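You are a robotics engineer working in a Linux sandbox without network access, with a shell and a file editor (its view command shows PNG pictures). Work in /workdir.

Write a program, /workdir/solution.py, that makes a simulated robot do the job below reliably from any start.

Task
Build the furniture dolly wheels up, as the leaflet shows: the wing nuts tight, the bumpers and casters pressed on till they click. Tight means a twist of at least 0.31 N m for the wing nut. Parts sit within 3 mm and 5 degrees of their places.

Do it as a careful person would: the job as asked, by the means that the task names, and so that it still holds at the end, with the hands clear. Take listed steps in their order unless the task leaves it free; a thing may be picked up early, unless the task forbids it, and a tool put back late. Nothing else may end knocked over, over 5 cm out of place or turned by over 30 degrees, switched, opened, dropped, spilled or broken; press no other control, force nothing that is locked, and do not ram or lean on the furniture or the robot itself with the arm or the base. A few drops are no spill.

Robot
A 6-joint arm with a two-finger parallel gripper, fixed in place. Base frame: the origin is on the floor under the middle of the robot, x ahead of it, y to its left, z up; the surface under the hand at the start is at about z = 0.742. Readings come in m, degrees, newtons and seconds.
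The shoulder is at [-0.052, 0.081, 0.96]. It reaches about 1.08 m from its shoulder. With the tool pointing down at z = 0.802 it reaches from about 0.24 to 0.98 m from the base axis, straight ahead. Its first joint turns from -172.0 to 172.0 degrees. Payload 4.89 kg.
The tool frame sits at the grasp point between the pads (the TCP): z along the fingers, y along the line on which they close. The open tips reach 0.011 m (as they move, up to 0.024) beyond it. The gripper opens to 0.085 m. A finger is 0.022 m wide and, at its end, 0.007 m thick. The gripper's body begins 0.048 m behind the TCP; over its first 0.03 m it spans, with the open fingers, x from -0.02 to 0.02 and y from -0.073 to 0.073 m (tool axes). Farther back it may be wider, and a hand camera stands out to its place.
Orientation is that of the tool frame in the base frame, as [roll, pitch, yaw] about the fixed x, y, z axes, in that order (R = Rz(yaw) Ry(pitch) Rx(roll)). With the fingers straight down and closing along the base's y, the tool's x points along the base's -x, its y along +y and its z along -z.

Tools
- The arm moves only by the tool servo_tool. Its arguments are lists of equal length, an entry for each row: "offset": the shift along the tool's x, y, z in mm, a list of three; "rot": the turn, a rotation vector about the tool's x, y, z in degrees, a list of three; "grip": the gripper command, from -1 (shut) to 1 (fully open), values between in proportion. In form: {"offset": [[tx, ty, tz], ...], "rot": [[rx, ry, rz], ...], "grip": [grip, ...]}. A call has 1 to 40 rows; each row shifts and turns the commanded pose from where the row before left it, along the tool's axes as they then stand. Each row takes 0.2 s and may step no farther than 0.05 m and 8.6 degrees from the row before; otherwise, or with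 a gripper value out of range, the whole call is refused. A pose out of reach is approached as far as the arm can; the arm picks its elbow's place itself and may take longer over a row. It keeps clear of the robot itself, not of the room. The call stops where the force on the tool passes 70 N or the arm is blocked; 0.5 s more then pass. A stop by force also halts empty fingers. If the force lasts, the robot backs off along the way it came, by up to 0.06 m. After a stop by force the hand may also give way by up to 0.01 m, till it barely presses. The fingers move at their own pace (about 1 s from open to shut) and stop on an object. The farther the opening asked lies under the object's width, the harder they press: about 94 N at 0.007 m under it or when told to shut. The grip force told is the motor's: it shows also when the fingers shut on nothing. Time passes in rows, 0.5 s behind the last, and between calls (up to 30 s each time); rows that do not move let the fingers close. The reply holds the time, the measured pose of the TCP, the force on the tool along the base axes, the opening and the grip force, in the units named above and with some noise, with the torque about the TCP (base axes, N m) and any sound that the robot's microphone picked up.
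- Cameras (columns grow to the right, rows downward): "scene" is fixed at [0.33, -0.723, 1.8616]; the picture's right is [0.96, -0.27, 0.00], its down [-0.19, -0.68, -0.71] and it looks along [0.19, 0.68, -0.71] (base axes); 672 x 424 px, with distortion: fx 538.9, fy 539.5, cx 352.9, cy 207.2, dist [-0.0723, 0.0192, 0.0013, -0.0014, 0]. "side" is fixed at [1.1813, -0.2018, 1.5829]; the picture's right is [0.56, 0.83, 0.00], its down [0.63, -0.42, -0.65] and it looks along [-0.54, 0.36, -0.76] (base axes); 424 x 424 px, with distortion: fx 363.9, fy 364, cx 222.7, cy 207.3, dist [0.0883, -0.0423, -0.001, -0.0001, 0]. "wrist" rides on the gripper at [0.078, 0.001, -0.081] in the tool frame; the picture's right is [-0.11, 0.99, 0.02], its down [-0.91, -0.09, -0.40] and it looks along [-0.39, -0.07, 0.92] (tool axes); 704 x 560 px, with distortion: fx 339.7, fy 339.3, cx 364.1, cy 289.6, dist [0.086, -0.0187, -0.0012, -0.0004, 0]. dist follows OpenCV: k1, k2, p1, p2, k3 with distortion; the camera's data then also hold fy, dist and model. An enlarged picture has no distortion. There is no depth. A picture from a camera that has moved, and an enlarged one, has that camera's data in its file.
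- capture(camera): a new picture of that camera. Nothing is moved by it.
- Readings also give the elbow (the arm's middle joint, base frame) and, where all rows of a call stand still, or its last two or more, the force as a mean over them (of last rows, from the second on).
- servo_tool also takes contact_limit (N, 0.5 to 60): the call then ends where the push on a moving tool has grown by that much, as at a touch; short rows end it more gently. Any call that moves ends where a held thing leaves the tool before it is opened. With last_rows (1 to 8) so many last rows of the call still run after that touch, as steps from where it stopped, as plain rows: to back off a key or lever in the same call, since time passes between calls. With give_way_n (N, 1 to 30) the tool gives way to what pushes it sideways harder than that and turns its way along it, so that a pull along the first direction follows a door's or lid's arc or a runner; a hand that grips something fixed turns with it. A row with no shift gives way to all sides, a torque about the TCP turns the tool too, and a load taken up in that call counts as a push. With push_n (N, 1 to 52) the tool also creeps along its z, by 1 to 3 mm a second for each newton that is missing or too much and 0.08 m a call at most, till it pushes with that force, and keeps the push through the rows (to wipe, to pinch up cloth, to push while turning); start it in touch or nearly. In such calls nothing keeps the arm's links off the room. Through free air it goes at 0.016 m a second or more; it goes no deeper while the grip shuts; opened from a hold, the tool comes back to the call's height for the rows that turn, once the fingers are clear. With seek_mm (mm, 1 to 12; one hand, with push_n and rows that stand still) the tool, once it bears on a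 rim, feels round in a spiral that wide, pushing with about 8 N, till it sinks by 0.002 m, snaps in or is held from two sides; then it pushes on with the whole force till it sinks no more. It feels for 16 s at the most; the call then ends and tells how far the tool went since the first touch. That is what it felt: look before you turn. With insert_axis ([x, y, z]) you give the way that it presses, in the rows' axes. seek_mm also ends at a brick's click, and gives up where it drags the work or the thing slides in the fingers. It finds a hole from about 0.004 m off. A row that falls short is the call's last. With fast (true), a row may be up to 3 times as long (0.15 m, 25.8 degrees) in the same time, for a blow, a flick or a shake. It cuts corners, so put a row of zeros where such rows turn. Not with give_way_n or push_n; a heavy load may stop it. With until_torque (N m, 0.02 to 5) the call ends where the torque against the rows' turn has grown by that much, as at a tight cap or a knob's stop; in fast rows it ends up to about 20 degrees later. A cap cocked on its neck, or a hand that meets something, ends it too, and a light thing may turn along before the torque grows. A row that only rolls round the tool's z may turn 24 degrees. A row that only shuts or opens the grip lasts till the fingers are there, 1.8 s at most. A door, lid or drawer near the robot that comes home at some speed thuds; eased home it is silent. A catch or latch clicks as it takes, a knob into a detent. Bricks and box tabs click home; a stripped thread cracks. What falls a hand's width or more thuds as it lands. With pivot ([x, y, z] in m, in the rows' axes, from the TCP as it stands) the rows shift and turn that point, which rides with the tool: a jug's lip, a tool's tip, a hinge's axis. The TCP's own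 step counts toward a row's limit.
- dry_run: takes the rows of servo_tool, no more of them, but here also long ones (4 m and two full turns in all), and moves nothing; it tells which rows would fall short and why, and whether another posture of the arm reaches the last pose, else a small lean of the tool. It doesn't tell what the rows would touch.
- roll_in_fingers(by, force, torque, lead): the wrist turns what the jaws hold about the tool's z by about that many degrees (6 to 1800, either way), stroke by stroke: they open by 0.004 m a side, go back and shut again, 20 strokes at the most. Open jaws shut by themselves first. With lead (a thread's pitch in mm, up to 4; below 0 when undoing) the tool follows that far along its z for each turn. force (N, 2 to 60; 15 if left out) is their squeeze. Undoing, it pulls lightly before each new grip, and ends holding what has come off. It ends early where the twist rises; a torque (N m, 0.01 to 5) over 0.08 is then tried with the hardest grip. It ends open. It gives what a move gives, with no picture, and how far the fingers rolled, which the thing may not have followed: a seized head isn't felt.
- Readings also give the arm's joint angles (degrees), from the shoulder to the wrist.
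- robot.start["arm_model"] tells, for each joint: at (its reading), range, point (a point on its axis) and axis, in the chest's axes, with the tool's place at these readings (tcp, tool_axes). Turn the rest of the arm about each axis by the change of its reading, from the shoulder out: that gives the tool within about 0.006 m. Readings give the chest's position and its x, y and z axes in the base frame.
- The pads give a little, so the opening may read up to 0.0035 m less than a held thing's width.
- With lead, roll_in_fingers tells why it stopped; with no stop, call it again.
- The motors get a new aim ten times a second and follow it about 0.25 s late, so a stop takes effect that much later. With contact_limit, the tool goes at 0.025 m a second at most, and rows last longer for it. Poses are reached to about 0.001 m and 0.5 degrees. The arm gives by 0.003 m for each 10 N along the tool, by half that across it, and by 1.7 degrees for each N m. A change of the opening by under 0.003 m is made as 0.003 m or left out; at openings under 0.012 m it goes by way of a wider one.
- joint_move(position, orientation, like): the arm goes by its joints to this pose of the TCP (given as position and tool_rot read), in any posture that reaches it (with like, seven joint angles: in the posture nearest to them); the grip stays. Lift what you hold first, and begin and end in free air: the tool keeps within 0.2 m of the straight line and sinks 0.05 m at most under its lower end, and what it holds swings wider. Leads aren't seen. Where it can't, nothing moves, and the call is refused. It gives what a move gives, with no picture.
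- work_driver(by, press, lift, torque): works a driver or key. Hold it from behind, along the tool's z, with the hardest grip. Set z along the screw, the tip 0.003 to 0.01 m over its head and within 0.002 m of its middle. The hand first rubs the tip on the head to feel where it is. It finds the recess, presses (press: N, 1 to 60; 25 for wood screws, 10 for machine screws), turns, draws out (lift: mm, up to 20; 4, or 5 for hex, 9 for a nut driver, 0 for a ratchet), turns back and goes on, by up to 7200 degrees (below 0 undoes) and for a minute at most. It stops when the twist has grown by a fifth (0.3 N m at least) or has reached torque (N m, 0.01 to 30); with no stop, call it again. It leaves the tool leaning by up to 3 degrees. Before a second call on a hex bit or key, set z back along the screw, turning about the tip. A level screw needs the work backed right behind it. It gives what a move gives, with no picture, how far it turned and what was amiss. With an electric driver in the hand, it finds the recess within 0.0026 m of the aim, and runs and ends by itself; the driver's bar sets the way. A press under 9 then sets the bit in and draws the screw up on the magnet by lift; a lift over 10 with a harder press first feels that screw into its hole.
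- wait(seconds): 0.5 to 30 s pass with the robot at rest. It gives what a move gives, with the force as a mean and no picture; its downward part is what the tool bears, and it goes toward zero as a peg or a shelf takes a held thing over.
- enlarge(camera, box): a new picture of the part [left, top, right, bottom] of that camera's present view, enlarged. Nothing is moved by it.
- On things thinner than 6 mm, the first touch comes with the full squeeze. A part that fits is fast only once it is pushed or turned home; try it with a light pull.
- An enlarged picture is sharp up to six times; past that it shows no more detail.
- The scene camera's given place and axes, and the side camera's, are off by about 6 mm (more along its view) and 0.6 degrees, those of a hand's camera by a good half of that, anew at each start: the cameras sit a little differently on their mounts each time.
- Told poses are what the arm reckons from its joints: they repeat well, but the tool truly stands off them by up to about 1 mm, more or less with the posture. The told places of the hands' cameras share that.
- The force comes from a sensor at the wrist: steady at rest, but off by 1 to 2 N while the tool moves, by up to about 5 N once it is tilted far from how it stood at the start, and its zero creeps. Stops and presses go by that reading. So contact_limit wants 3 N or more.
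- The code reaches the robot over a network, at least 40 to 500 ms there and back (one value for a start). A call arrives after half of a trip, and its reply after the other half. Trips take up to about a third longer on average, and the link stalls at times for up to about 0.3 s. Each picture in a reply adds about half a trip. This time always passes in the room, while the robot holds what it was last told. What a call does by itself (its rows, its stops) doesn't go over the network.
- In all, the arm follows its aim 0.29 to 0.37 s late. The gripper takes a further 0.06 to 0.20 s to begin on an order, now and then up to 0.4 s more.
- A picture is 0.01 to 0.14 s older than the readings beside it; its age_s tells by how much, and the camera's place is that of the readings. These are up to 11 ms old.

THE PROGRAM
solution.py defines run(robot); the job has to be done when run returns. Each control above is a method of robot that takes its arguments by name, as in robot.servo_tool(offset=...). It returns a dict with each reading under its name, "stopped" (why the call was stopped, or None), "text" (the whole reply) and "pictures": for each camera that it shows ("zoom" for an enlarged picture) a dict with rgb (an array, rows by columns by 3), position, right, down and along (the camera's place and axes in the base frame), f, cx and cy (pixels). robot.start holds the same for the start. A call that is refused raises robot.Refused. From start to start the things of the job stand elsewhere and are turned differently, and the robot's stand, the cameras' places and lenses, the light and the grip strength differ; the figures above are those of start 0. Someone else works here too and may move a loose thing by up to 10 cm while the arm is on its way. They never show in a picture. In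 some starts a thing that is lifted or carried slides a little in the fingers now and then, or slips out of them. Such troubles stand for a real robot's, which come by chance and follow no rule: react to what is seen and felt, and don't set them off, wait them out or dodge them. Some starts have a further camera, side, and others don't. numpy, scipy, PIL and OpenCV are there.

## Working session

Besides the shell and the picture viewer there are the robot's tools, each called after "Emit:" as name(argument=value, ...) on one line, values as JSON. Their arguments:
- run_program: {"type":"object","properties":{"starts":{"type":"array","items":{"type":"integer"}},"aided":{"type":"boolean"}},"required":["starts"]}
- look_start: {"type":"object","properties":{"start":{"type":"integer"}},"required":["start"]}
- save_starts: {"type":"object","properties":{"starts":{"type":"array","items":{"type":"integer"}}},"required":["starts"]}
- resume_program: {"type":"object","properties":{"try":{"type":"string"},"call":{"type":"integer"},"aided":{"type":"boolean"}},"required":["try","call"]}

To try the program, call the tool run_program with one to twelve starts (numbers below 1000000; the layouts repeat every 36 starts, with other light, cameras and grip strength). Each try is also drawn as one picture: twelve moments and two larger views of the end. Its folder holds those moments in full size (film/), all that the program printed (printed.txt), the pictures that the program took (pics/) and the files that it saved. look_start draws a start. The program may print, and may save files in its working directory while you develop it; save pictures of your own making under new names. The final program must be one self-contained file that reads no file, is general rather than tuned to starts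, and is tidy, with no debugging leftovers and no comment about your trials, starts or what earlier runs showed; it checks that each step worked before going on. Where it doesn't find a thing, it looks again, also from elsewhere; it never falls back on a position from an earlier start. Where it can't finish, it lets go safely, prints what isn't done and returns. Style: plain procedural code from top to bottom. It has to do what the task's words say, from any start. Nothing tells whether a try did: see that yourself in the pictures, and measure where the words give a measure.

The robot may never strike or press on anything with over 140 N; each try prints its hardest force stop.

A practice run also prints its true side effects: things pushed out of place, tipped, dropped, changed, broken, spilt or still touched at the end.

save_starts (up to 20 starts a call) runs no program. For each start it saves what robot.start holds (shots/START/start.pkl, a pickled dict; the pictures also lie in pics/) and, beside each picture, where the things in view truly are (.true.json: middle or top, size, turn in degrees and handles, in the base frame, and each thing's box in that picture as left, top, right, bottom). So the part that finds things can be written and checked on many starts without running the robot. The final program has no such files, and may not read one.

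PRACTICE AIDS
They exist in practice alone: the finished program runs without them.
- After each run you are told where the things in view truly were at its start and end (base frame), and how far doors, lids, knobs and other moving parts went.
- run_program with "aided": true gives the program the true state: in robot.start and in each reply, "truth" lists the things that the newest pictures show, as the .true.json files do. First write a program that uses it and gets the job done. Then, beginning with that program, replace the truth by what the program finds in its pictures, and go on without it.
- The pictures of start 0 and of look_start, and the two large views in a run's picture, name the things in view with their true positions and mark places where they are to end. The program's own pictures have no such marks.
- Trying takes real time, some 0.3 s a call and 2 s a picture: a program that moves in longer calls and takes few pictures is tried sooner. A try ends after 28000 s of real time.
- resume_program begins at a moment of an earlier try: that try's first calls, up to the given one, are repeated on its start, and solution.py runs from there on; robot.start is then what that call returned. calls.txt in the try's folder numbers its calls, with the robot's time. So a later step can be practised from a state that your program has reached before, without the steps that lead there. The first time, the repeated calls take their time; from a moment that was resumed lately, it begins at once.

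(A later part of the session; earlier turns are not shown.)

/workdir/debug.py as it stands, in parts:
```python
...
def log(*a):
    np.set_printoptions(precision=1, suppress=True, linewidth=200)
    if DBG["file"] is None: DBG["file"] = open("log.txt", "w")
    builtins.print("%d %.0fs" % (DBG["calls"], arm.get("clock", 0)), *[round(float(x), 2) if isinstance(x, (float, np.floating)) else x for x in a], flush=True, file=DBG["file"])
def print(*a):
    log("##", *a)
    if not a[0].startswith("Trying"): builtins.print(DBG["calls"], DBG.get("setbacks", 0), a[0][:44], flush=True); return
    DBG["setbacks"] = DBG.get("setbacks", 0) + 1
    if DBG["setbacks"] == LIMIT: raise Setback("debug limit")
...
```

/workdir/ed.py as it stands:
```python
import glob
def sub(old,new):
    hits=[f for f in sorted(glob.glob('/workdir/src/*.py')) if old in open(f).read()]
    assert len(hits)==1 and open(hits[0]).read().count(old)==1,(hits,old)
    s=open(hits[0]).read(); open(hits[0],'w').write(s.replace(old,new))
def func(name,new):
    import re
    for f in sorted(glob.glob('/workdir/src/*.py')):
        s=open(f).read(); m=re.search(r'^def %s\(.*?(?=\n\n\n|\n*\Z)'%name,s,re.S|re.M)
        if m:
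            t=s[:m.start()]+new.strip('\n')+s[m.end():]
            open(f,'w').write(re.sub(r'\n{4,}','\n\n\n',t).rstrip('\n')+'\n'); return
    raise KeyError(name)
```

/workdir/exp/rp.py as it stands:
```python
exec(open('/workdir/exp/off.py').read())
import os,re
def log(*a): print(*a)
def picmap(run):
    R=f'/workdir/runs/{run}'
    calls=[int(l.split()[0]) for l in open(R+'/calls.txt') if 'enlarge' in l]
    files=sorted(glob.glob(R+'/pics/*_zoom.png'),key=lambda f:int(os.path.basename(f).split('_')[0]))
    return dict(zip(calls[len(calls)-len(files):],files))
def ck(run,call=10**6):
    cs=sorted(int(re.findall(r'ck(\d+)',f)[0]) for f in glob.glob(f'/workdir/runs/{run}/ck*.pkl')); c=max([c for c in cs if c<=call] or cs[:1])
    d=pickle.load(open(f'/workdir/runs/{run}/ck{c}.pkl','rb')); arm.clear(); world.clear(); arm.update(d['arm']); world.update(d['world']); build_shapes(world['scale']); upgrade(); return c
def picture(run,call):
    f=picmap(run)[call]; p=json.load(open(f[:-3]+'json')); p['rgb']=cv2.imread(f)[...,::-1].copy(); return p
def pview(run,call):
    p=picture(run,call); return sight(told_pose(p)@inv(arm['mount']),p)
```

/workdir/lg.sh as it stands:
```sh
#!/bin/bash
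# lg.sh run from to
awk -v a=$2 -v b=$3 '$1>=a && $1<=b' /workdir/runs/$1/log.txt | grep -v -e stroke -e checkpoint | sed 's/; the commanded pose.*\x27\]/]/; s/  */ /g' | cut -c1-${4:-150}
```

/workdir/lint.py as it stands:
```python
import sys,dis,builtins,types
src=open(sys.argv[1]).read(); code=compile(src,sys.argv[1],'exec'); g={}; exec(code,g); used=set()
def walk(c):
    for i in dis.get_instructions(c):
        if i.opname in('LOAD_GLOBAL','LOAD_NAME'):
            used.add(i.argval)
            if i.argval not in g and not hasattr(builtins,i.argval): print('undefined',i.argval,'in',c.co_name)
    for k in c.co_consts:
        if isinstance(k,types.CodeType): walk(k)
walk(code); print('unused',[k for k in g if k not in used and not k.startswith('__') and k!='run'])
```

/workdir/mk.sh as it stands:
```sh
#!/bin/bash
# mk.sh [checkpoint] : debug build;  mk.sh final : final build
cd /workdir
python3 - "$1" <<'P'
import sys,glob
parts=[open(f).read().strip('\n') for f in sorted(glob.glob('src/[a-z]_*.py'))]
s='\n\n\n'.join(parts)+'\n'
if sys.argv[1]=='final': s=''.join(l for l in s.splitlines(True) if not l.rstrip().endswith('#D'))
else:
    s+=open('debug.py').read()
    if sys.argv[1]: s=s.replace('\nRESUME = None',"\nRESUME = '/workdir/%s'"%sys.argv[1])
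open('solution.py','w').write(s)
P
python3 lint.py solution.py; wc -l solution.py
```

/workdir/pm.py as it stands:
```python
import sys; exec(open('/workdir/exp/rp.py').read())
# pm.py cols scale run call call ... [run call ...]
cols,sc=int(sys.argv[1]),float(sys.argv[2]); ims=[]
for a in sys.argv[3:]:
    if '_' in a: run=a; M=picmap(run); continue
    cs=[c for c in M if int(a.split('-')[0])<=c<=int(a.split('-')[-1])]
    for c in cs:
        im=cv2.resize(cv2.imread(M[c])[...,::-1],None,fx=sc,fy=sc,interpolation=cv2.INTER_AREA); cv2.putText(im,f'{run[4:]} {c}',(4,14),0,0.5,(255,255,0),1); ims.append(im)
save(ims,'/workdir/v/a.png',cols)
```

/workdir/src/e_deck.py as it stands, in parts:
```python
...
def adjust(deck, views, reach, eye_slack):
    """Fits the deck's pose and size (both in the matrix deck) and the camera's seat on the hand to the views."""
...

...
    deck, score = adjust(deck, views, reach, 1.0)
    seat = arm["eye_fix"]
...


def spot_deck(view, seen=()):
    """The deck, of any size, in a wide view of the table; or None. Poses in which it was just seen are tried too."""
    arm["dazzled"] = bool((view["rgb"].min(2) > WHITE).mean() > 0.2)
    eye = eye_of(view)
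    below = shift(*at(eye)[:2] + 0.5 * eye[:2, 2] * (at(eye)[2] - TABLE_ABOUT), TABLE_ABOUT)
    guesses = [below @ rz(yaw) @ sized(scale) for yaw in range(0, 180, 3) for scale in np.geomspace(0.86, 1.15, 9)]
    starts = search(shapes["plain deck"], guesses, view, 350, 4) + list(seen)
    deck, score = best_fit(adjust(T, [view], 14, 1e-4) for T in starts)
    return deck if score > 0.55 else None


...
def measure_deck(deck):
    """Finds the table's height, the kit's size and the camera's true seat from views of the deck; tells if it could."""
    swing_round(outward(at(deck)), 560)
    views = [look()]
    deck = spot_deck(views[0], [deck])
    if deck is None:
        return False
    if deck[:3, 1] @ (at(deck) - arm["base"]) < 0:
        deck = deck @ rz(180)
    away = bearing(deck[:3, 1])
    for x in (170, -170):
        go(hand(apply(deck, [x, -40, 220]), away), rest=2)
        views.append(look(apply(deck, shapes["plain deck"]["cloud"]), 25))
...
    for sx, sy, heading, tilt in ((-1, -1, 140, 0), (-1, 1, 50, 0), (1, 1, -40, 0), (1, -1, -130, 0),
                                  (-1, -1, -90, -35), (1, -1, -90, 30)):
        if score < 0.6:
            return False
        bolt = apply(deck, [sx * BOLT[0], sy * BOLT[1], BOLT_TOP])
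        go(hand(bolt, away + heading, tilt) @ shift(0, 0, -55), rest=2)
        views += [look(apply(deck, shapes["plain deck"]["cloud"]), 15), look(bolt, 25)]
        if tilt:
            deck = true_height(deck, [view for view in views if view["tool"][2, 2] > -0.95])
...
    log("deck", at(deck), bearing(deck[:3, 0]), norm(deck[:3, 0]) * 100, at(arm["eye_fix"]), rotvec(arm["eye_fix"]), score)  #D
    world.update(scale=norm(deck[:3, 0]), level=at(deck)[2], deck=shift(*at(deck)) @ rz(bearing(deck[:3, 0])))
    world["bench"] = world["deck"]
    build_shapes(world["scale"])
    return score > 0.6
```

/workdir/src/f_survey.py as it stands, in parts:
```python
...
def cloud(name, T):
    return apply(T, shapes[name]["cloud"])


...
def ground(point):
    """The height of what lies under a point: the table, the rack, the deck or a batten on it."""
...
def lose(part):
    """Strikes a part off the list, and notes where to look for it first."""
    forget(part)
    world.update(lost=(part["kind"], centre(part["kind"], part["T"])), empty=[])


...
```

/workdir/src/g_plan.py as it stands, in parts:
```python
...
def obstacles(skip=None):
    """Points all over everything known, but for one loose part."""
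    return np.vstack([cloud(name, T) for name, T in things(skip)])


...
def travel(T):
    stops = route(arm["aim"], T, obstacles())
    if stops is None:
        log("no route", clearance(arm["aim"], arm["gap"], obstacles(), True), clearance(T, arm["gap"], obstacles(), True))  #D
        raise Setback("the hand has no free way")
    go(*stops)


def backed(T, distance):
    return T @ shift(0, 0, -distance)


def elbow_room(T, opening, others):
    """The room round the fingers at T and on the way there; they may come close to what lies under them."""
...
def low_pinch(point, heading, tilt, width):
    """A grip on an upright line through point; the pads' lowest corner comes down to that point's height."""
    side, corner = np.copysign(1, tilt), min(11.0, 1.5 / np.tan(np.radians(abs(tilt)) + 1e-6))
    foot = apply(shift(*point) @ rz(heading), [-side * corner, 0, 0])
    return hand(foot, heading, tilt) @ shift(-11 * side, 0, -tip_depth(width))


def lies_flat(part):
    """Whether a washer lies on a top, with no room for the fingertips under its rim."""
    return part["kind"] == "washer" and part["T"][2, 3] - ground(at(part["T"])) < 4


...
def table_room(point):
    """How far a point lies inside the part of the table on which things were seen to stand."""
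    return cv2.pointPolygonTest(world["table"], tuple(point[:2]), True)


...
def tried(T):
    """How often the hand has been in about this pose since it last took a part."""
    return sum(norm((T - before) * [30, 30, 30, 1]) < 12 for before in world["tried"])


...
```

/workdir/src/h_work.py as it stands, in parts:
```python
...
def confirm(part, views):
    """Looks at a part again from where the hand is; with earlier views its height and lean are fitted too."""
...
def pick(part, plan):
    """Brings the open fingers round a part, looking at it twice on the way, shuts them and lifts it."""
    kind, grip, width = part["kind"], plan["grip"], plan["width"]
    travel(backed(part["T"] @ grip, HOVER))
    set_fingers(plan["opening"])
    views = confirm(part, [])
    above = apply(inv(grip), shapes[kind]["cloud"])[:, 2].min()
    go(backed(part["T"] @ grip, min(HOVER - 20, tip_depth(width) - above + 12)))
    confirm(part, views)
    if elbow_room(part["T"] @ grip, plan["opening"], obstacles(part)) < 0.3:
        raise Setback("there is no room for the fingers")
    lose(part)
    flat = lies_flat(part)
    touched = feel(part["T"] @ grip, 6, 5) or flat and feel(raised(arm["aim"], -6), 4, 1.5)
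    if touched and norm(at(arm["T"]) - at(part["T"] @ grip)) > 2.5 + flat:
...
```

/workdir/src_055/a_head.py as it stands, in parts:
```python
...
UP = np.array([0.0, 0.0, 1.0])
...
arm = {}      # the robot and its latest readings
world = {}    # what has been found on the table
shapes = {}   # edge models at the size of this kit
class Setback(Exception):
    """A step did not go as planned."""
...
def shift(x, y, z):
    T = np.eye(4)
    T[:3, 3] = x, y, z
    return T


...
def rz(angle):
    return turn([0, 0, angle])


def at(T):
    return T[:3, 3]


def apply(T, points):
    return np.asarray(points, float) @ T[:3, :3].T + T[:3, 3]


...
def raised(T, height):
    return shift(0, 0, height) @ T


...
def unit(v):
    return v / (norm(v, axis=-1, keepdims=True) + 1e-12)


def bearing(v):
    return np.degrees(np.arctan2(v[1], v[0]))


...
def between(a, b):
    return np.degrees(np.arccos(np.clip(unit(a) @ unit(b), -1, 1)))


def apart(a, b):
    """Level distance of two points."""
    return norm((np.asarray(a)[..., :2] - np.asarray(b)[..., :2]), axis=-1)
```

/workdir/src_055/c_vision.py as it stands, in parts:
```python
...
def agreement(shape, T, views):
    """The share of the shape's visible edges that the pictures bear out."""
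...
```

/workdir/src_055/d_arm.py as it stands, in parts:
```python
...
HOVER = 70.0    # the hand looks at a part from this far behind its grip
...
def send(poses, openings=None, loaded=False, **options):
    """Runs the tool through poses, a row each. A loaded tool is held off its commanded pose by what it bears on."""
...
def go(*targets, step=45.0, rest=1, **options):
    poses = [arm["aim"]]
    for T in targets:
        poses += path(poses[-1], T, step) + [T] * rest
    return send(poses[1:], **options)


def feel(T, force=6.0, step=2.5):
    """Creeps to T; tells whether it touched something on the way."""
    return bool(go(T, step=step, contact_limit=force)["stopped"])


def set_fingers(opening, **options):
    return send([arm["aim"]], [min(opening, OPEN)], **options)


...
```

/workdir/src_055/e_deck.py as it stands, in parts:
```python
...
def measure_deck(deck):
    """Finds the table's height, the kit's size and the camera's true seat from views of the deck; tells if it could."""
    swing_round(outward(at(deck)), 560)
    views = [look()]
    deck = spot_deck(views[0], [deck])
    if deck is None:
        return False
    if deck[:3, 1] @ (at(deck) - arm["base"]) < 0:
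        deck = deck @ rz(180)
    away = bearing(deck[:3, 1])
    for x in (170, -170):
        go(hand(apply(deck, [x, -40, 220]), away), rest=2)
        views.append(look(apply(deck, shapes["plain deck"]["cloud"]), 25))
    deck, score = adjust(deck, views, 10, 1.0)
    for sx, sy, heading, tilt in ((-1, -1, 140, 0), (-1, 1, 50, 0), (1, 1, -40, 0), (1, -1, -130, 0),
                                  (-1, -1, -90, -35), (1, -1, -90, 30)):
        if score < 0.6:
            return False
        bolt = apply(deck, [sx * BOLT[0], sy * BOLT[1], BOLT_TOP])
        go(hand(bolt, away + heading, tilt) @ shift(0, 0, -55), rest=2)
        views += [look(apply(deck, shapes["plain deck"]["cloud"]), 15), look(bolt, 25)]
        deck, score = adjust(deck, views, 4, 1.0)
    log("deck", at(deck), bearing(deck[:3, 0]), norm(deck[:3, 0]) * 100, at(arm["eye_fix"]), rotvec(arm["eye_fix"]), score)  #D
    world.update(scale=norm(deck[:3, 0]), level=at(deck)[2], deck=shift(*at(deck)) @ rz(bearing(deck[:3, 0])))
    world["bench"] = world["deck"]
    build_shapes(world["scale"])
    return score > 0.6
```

```bash
cd /workdir && ./lg.sh 059_start66 1040 1200 200 | head -80; ls runs/059_start66 | head -60
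```

```text
1040 2161s press 34 [-0.3 -4.9 32.1] [0.5 0.1 1.4] False
1041 2163s ! ['heard: snap'] [162.5 643.9 835.4] [-1. -7.7 45. ]
1041 2163s press 46 [-0.1 -6.3 41. ] [ 0.5 -0.5 0.2] True
1047 2174s check deck [-0. 0.1 0.7] [-0.2 -0.1 -0. ] 0.87
1048 2174s on seat caster [-0.1 0.1 1. ] [-0.1 -0.1 0.4] 0.83
1048 2174s plan caster [228. 295. 17.] None True
1048 2174s plan caster [228. 295. 17.] [39.4 -6.9 0. ] False
1050 2182s confirm caster [-0.5 0.9 -0.1] [-0.2 -0.5 -0.7] 0.93
1055 2196s dragged [38.8 -6.9 -3.9] [39.4 -6.9 0. ] [-1.1 -0.7 0.8]
1060 2203s found caster [228.1 295.7 16.5] -0.02 0.9
1060 2203s plan caster [228. 296. 16.] None True
1060 2203s plan caster [228. 296. 16.] [39.4 -6.9 0. ] False
1062 2211s confirm caster [-1.1 0.6 0. ] [-0.5 -0.4 -0.8] 0.92
1067 2225s dragged [38.8 -6.6 -3. ] [39.4 -6.9 0. ] [-1.9 0.1 0.1]
1072 2233s found caster [228. 295.7 16.4] -0.02 0.91
1072 2233s plan caster [228. 296. 16.] None True
1072 2233s plan caster [228. 296. 16.] [39.4 -6.9 0. ] False
1074 2240s confirm caster [-0.3 0.6 0.3] [-0.7 -0.1 -0.4] 0.93
1079 2254s dragged [39.9 -6.5 -3.7] [39.4 -6.9 0. ] [-1.9 -1.3 -0.4]
1086 2262s rack 0.91
1109 2283s rack 0.61
1129 2302s rack 0.5
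1142 2315s rack 0.42
1159 2332s rack 0.84
1184 2356s rack 0.94
1199 2356s found caster [224.8 297.4 16.6] -0.02 0.92
calls.txt
ck1021.pkl
ck1048.pkl
ck1056.pkl
ck1068.pkl
ck1080.pkl
ck1210.pkl
ck1222.pkl
ck1234.pkl
ck1473.pkl
ck214.pkl
ck250.pkl
ck285.pkl
ck318.pkl
ck350.pkl
ck372.pkl
ck394.pkl
ck415.pkl
ck436.pkl
ck457.pkl
ck478.pkl
ck546.pkl
ck613.pkl
ck679.pkl
ck746.pkl
ck750.pkl
ck783.pkl
ck810.pkl
ck828.pkl
ck852.pkl
ck891.pkl
ck902.pkl
ck907.pkl
ck934.pkl
ck945.pkl
ck950.pkl
ck972.pkl
ck993.pkl
film
film.png
log.txt
pics
printed.txt
solution.py
```

```bash
cd /workdir && cat > /tmp/e.py <<'E'
from ed import *
sub('''def spot_deck(view, seen=()):''','''def readjust(deck, views, reach):
    """Takes two new views into the fit; where they do not bear it out, the edges are sought farther off."""
    deck, score = adjust(deck, views, reach, 1.0)
    seat = arm["eye_fix"]
    if score < 0.75 or min(agreement(shapes["plain deck"], deck, [view]) for view in views[-2:]) < 0.6:
        other, better = adjust(adjust(deck, views, 20, 1.0)[0], views, 8, 1.0)
        if better > score:
            return other, better
        arm["eye_fix"] = seat
    return deck, score


def spot_deck(view, seen=()):''')
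sub('''    deck, score = adjust(deck, views, 10, 1.0)
    for sx''','''    deck, score = readjust(deck, views, 10)
    for sx''')
sub('''        deck, score = adjust(deck, views, 4, 1.0)
    log(''','''        deck, score = readjust(deck, views, 4)
    log(''')
E
PYTHONPATH=. python3 /tmp/e.py && grep -n "readjust" src/*.py; python3 pm.py 2 1 059_start66 1050-1060
```

```text
src/e_deck.py:46:def readjust(deck, views, reach):
src/e_deck.py:108:    deck, score = readjust(deck, views, 10)
src/e_deck.py:118:        deck, score = readjust(deck, views, 4)
```

View /workdir/v/a.png

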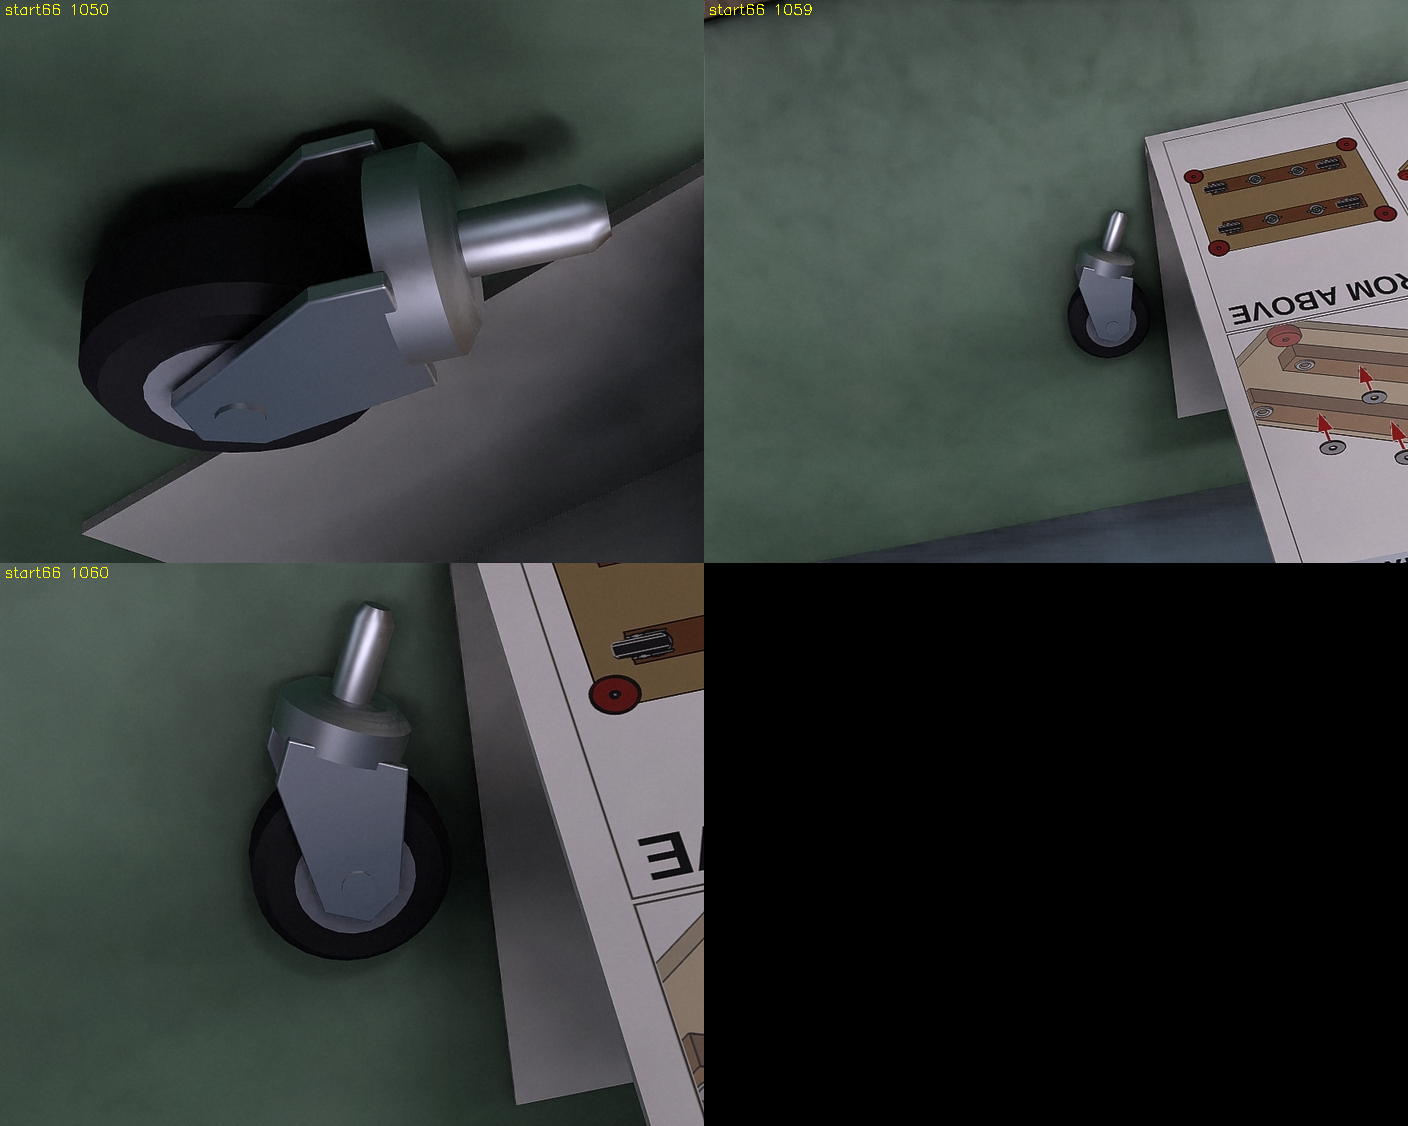

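```bash
cd /workdir && cat > /tmp/e.py <<'E'
from ed import *
func('plan_drag','''
def ways_out(part):
    """Level shifts that bring a part out of a nook, or from far off, into the open; the best first."""
    points, others = cloud(part["kind"], part["T"]), obstacles(part)
    middle, walls = points.mean(0), KDTree(others[others[:, 2] > points[:, 2].min() + 2.5])

    def crowding(way, reach):
        return np.mean(np.maximum(0, reach - walls.query(points + way, distance_upper_bound=reach)[0]) ** 2)

    def trouble(way):
        """How hemmed in the part would be, and how far beyond an easy reach."""
        return np.array([crowding(way, 30), max(0, apart(middle + way, arm["base"]) - 890)])

    ways = [apply(rz(angle), [length, 0, 0]) for angle in range(0, 360, 10) for length in (20, 40, 60, 120)]
    ways = [way for way in ways if any(trouble(way) < 0.8 * trouble(0)) and table_room(middle + way) > 25
            and all(crowding(share * way, 5) < 1.3 * crowding(0, 5) + 0.05 for share in np.linspace(0.1, 1, 10))]
    return sorted(ways, key=lambda way: sum(trouble(way)) + norm(way) / 4)[:20]


def stroke(point, ways, others, beside):
    """A pose that has the shut fingertips at a point, beside some points, and the first way that is free from it."""
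    tilts, near = (0, 15, -15, 35, -35, 44, 52), np.vstack([others, beside])
    poses = [low_pinch(point, heading, tilt, 0) for heading in range(0, 360, 15) for tilt in tilts]
    poses = [T for T in sorted(poses, key=awkwardness) if not tried(T) and elbow_room(T, 0, near) > 1]
    for way, T in itertools.product(ways, poses):
        if all(elbow_room(shift(*share * way) @ T, 0, others) > 1 for share in (1, 0.75, 0.5, 0.25)):
            return T, way
    return None, None


def plan_drag(part):
    """How the shut fingertips can move a part into the open, by turns set on its top and pushing it; or None."""
    points, others, ways, pushes = cloud(part["kind"], part["T"]), obstacles(part), ways_out(part), []
    crown = points[points[:, 2] > points[:, 2].max() - 4]
    pulls = [(np.r_[min(crown, key=lambda point: apart(point, points.mean(0)))[:2], points[:, 2].max()], ways, True)]
    for share, way, gap in itertools.product((0.5, 0.3, 0.7, 0.1, 0.9), () if lies_flat(part) else ways[::4], (6, 15)):
        local = apply(rz(-bearing(way)), points)
        aside = local[:, 1].min() + share * np.ptp(local[:, 1])
        rear = min(points[abs(local[:, 1] - aside) < 4], key=lambda point: point @ way) - gap * unit(way)
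        pushes.append((np.r_[rear[:2], max(rear[2] - 5, ground(rear) + 2)], [way + gap * unit(way)], False))
    for point, choice, on_top in pushes + pulls if len(world["tried"]) % 2 else pulls + pushes:
        T, way = stroke(point, choice, others, points[:0] if on_top else points)
        if T is not None:
            return dict(grip=inv(part["T"]) @ T, way=way, on_top=on_top)
    return None
''')
func('drag','''
def drag(part, plan):
    """Sets the shut fingertips lightly on a part, or behind it, and moves it along."""
    set_fingers(0)
    travel(backed(part["T"] @ plan["grip"], HOVER))
    confirm(part, [])
    lose(part)
    start, on_top = part["T"] @ plan["grip"], plan["on_top"]
    if feel(raised(start, 3 * on_top), 6, 5) or on_top and not feel(raised(start, -6), 4, 1.5):
        raise Setback("the fingertips missed the %s" % part["kind"])
    send([raised(arm["aim"], -1.5 * on_top)] * 2, loaded=True)
    go(shift(*plan["way"]) @ arm["aim"], step=4, loaded=True, contact_limit=10)
    log("dragged", at(arm["T"]) - at(start), plan["way"], on_top, arm["force"])  #D
    world["lost"] = part["kind"], at(arm["T"] @ inv(plan["grip"]))
    go(backed(arm["aim"], HOVER))
''')
E
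PYTHONPATH=. python3 /tmp/e.py; cat > exp/push.py <<'E'
exec(open('/workdir/exp/rp.py').read())
ck('059_start66',1048)
part=[p for p in world['loose'] if p['kind']=='caster'][0]
D=inv(world['deck'])
print((D@part['T']).round(2), at(D@world['leaflet']))
for n in (0,1):
    t=time.time(); plan=plan_drag(part)
    print(time.time()-t, plan and (plan['on_top'], D[:3,:3]@plan['way'], at(plan['grip']), (D@part['T']@plan['grip']).round(2)))
    world['tried'].append(part['T']@plan['grip'])
E
python3 exp/push.py; grep -h -B3 -A3 "no route" runs/059_start68/log.txt | cut -c1-200
```

```text
[[ -0.9   -0.03   0.43 228.06]
 [  0.43   0.04   0.9  295.24]
 [ -0.04   1.    -0.02  16.65]
 [  0.     0.     0.     1.  ]] [ -6.23 240.67  -0.  ]
0.9405200481414795 (True, array([36.99, 15.22,  0.  ]), array([-2.31, 42.66, 26.05]), array([[  0.6 ,  -0.68,  -0.42, 240.18],
       [ -0.55,  -0.74,   0.39, 319.47],
       [ -0.57,   0.  ,  -0.82,  58.71],
       [  0.  ,   0.  ,   0.  ,   1.  ]]))
16.330524682998657 (True, array([36.99, 15.22,  0.  ]), array([-2.44, 42.74, 29.52]), array([[  0.8 ,  -0.22,  -0.56, 241.79],
       [ -0.18,  -0.98,   0.13, 322.55],
       [ -0.57,   0.  ,  -0.82,  58.71],
       [  0.  ,   0.  ,   0.  ,   1.  ]]))
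795 1219s on seat caster [0.2 0.4 1. ] [-0.1 -0.1 50.2] 0.9
795 1219s checkpoint real 1693 cpu 91
795 1219s plan caster [ 68. 375.  15.] 30.17 8.64 14.27 [17. 22. -3.  3.] False
795 1219s no route 40.0 0.0
795 1219s ## Trying again: the hand has no free way.
796 1222s checkpoint real 1696 cpu 93
796 1222s plan caster [ 68. 375.  15.] 9.43 10.01 16.27 [17. 22. -3.  3.] False
```

```bash
cd /workdir && cat >> exp/push.py <<'E'
E
cat > exp/push2.py <<'E'
exec(open('/workdir/exp/rp.py').read())
ck('059_start66',1048)
part=[p for p in world['loose'] if p['kind']=='caster'][0]
D=inv(world['leaflet'])
pts=apply(D,cloud('caster',part['T'])); print(pts.min(0),pts.max(0), apply(D,arm['base']), (D@world['deck']).round(2), (D@world['rack']).round(2))
print(apply(D,np.c_[world['table'][:,0],np.zeros(len(world['table']))])[:,:2].round().tolist())
import inspect as I
src=open('/workdir/src/g_plan.py').read()
exec(src[src.index('def ways_out'):src.index('def stroke')].replace('[:20]',''))
W=ways_out(part)
print([(round(bearing(D[:3,:3]@w)),round(norm(w))) for w in W])
E
python3 exp/push2.py
```

```text
[215.43  32.64  -0.06] [267.26 122.    33.  ] [ 133.8  -776.04  212.67] [[   1.      0.01    0.      5.01]
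 [  -0.01    1.      0.   -240.7 ]
 [   0.      0.      1.      0.  ]
 [   0.      0.      0.      1.  ]] [[   1.     -0.05   -0.    342.57]
 [   0.05    1.     -0.   -249.67]
 [   0.      0.      1.      0.  ]
 [   0.      0.      0.      1.  ]]
[[539.0, -50.0], [431.0, 71.0], [430.0, 73.0], [429.0, 74.0], [218.0, 276.0], [213.0, 280.0], [173.0, 280.0], [-213.0, 280.0], [-218.0, 276.0], [-356.0, 77.0], [-358.0, 74.0], [-555.0, -320.0], [-556.0, -321.0], [-557.0, -323.0], [-558.0, -327.0], [-558.0, -328.0], [-558.0, -332.0], [-558.0, -335.0], [-556.0, -341.0], [-556.0, -342.0], [-555.0, -344.0], [-554.0, -345.0], [-551.0, -348.0], [-547.0, -351.0], [-544.0, -353.0], [-540.0, -354.0], [158.0, -463.0], [160.0, -463.0], [162.0, -463.0], [166.0, -463.0], [554.0, -415.0], [556.0, -414.0], [557.0, -413.0], [541.0, -52.0]]
[(22, 40), (-28, 40), (-18, 40), (-8, 40), (2, 40), (12, 40), (-38, 40), (-48, 40), (32, 40), (2, 20), (-8, 20), (12, 20), (-48, 60), (-38, 60), (12, 60), (-28, 60), (-18, 60), (-8, 60), (2, 60), (-18, 20), (-58, 60), (-58, 40), (42, 40), (22, 20), (-28, 20), (-68, 60), (22, 60), (32, 20), (52, 40), (-38, 20), (32, 60), (42, 20), (-48, 120), (-38, 120), (-28, 120), (-18, 120), (-8, 120), (-58, 120), (2, 120), (-68, 40), (-68, 120), (62, 40), (-48, 20), (42, 60), (-78, 120), (52, 60), (52, 20), (62, 60), (-88, 120), (-78, 60), (-58, 20), (72, 60), (72, 40), (62, 20), (-78, 40), (-98, 120), (-68, 20), (72, 20), (-78, 20), (82, 60), (-108, 120), (82, 40), (-88, 60), (82, 20), (82, 120)]
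```

```bash
cd /workdir && cat > /tmp/e.py <<'E'
from ed import *
sub('''+ norm(way) / 4)[:20]''','''+ norm(way) / 4)''')
func('plan_drag','''
def plan_drag(part):
    """How the shut fingertips can move a part into the open, by turns set on its top and pushing it; or None."""
    points, others, ways, pushes = cloud(part["kind"], part["T"]), obstacles(part), ways_out(part), []
    crown = min(points[points[:, 2] > points[:, 2].max() - 4], key=lambda point: apart(point, points.mean(0)))
    pulls = [(np.r_[crown[:2], points[:, 2].max()], ways[:20], True)]
    spread = [way for k, way in enumerate(ways) if all(between(way, better) > 5 for better in ways[:k])]
    for share, way, gap in itertools.product((0.5, 0.25, 0.75), () if lies_flat(part) else spread, (10, 18)):
        local = apply(rz(-bearing(way)), points)
        aside = local[:, 1].min() + share * np.ptp(local[:, 1])
        rear = min(points[abs(local[:, 1] - aside) < 4], key=lambda point: point @ way) - gap * unit(way)
        pushes.append((np.r_[rear[:2], max(rear[2] - 5, ground(rear) + 2)], [way + gap * unit(way)], False))
    for point, choice, on_top in pushes + pulls if len(world["tried"]) % 2 else pulls + pushes:
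        T, way = stroke(point, choice, others, points[:0] if on_top else points)
        if T is not None:
            return dict(grip=inv(part["T"]) @ T, way=way, on_top=on_top)
    return None
''')
sub('''    poses = [low_pinch(point, heading, tilt, 0) for heading in range(0, 360, 15) for tilt in tilts]
''','''    headings = range(0, 360, 15) if norm(near - point - 5 * UP, axis=1).min() > 5 else ()
    poses = [low_pinch(point, heading, tilt, 0) for heading in headings for tilt in tilts]
''')
E
PYTHONPATH=. python3 /tmp/e.py; python3 exp/push.py
```

```text
[[ -0.9   -0.03   0.43 228.06]
 [  0.43   0.04   0.9  295.24]
 [ -0.04   1.    -0.02  16.65]
 [  0.     0.     0.     1.  ]] [ -6.23 240.67  -0.  ]
0.9872574806213379 (True, array([36.99, 15.22,  0.  ]), array([-2.31, 42.66, 26.05]), array([[  0.6 ,  -0.68,  -0.42, 240.18],
       [ -0.55,  -0.74,   0.39, 319.47],
       [ -0.57,   0.  ,  -0.82,  58.71],
       [  0.  ,   0.  ,   0.  ,   1.  ]]))
8.076382875442505 (False, array([   5.69, -137.88,    0.  ]), array([25.81, 27.24, 79.01]), array([[  0.73,  -0.46,  -0.51, 237.97],
       [ -0.38,  -0.89,   0.27, 378.71],
       [ -0.57,   0.  ,  -0.82,  40.85],
       [  0.  ,   0.  ,   0.  ,   1.  ]]))
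```

```bash
cd /workdir && cat > /tmp/e.py <<'E'
from ed import *
sub('''    travel(backed(part["T"] @ grip, HOVER))
    set_fingers(plan["opening"])
''','''    set_fingers(plan["opening"])
    travel(backed(part["T"] @ grip, HOVER))
''')
E
PYTHONPATH=. python3 /tmp/e.py; ./lg.sh 059_start105 812 826 220; ./mk.sh
```

```text
812 1238s check grip [-0. 0. 0.6] [-0.1 0.4 -0. ] 0.96 53.7 -22.75
813 1238s check deck [ 0.4 0.1 -0.4] [-0.2 0.1 0. ] 0.87
814 1238s marks [[-0.4, -0.0, 0.0, 0.97]]
816 1242s tip in [ 0.1 0.2 19.5] [ 1.6 -2.2 -0.3]
817 1245s righted [-0.2 0.4 18.8] [ 1. -2.5 -0.5]
818 1247s slid on [-0.2 0.5 3.7] 22.72 4.0 [ 1.5 -2.5 -0.1]
820 1250s ! ['out of reach, approached as far as the arm can: row 1 (row 1: joint 3 at its end (1 is at the shoulder); short'] [428.4 614.9 830.6] [ 1.1 -2.9 1.3]
820 1250s ## Trying again: the arm was stopped on its way.
825 1261s check deck [ 0.6 -0.4 1.3] [-0.2 0.3 0.2] 0.85
826 1261s on seat caster [-0.2 0.3 1.1] [ 0.1 0.4 -0.6] 0.83
826 1261s found caster [-138.9 -67.1 48.7] 1.0 1.0
826 1261s plan caster [-139. -67. 49.] 30.3 28.61 0.05 [45. -0. 0. 6.] [21. -0. -0. 71.]
unused []
2138 solution.py
```

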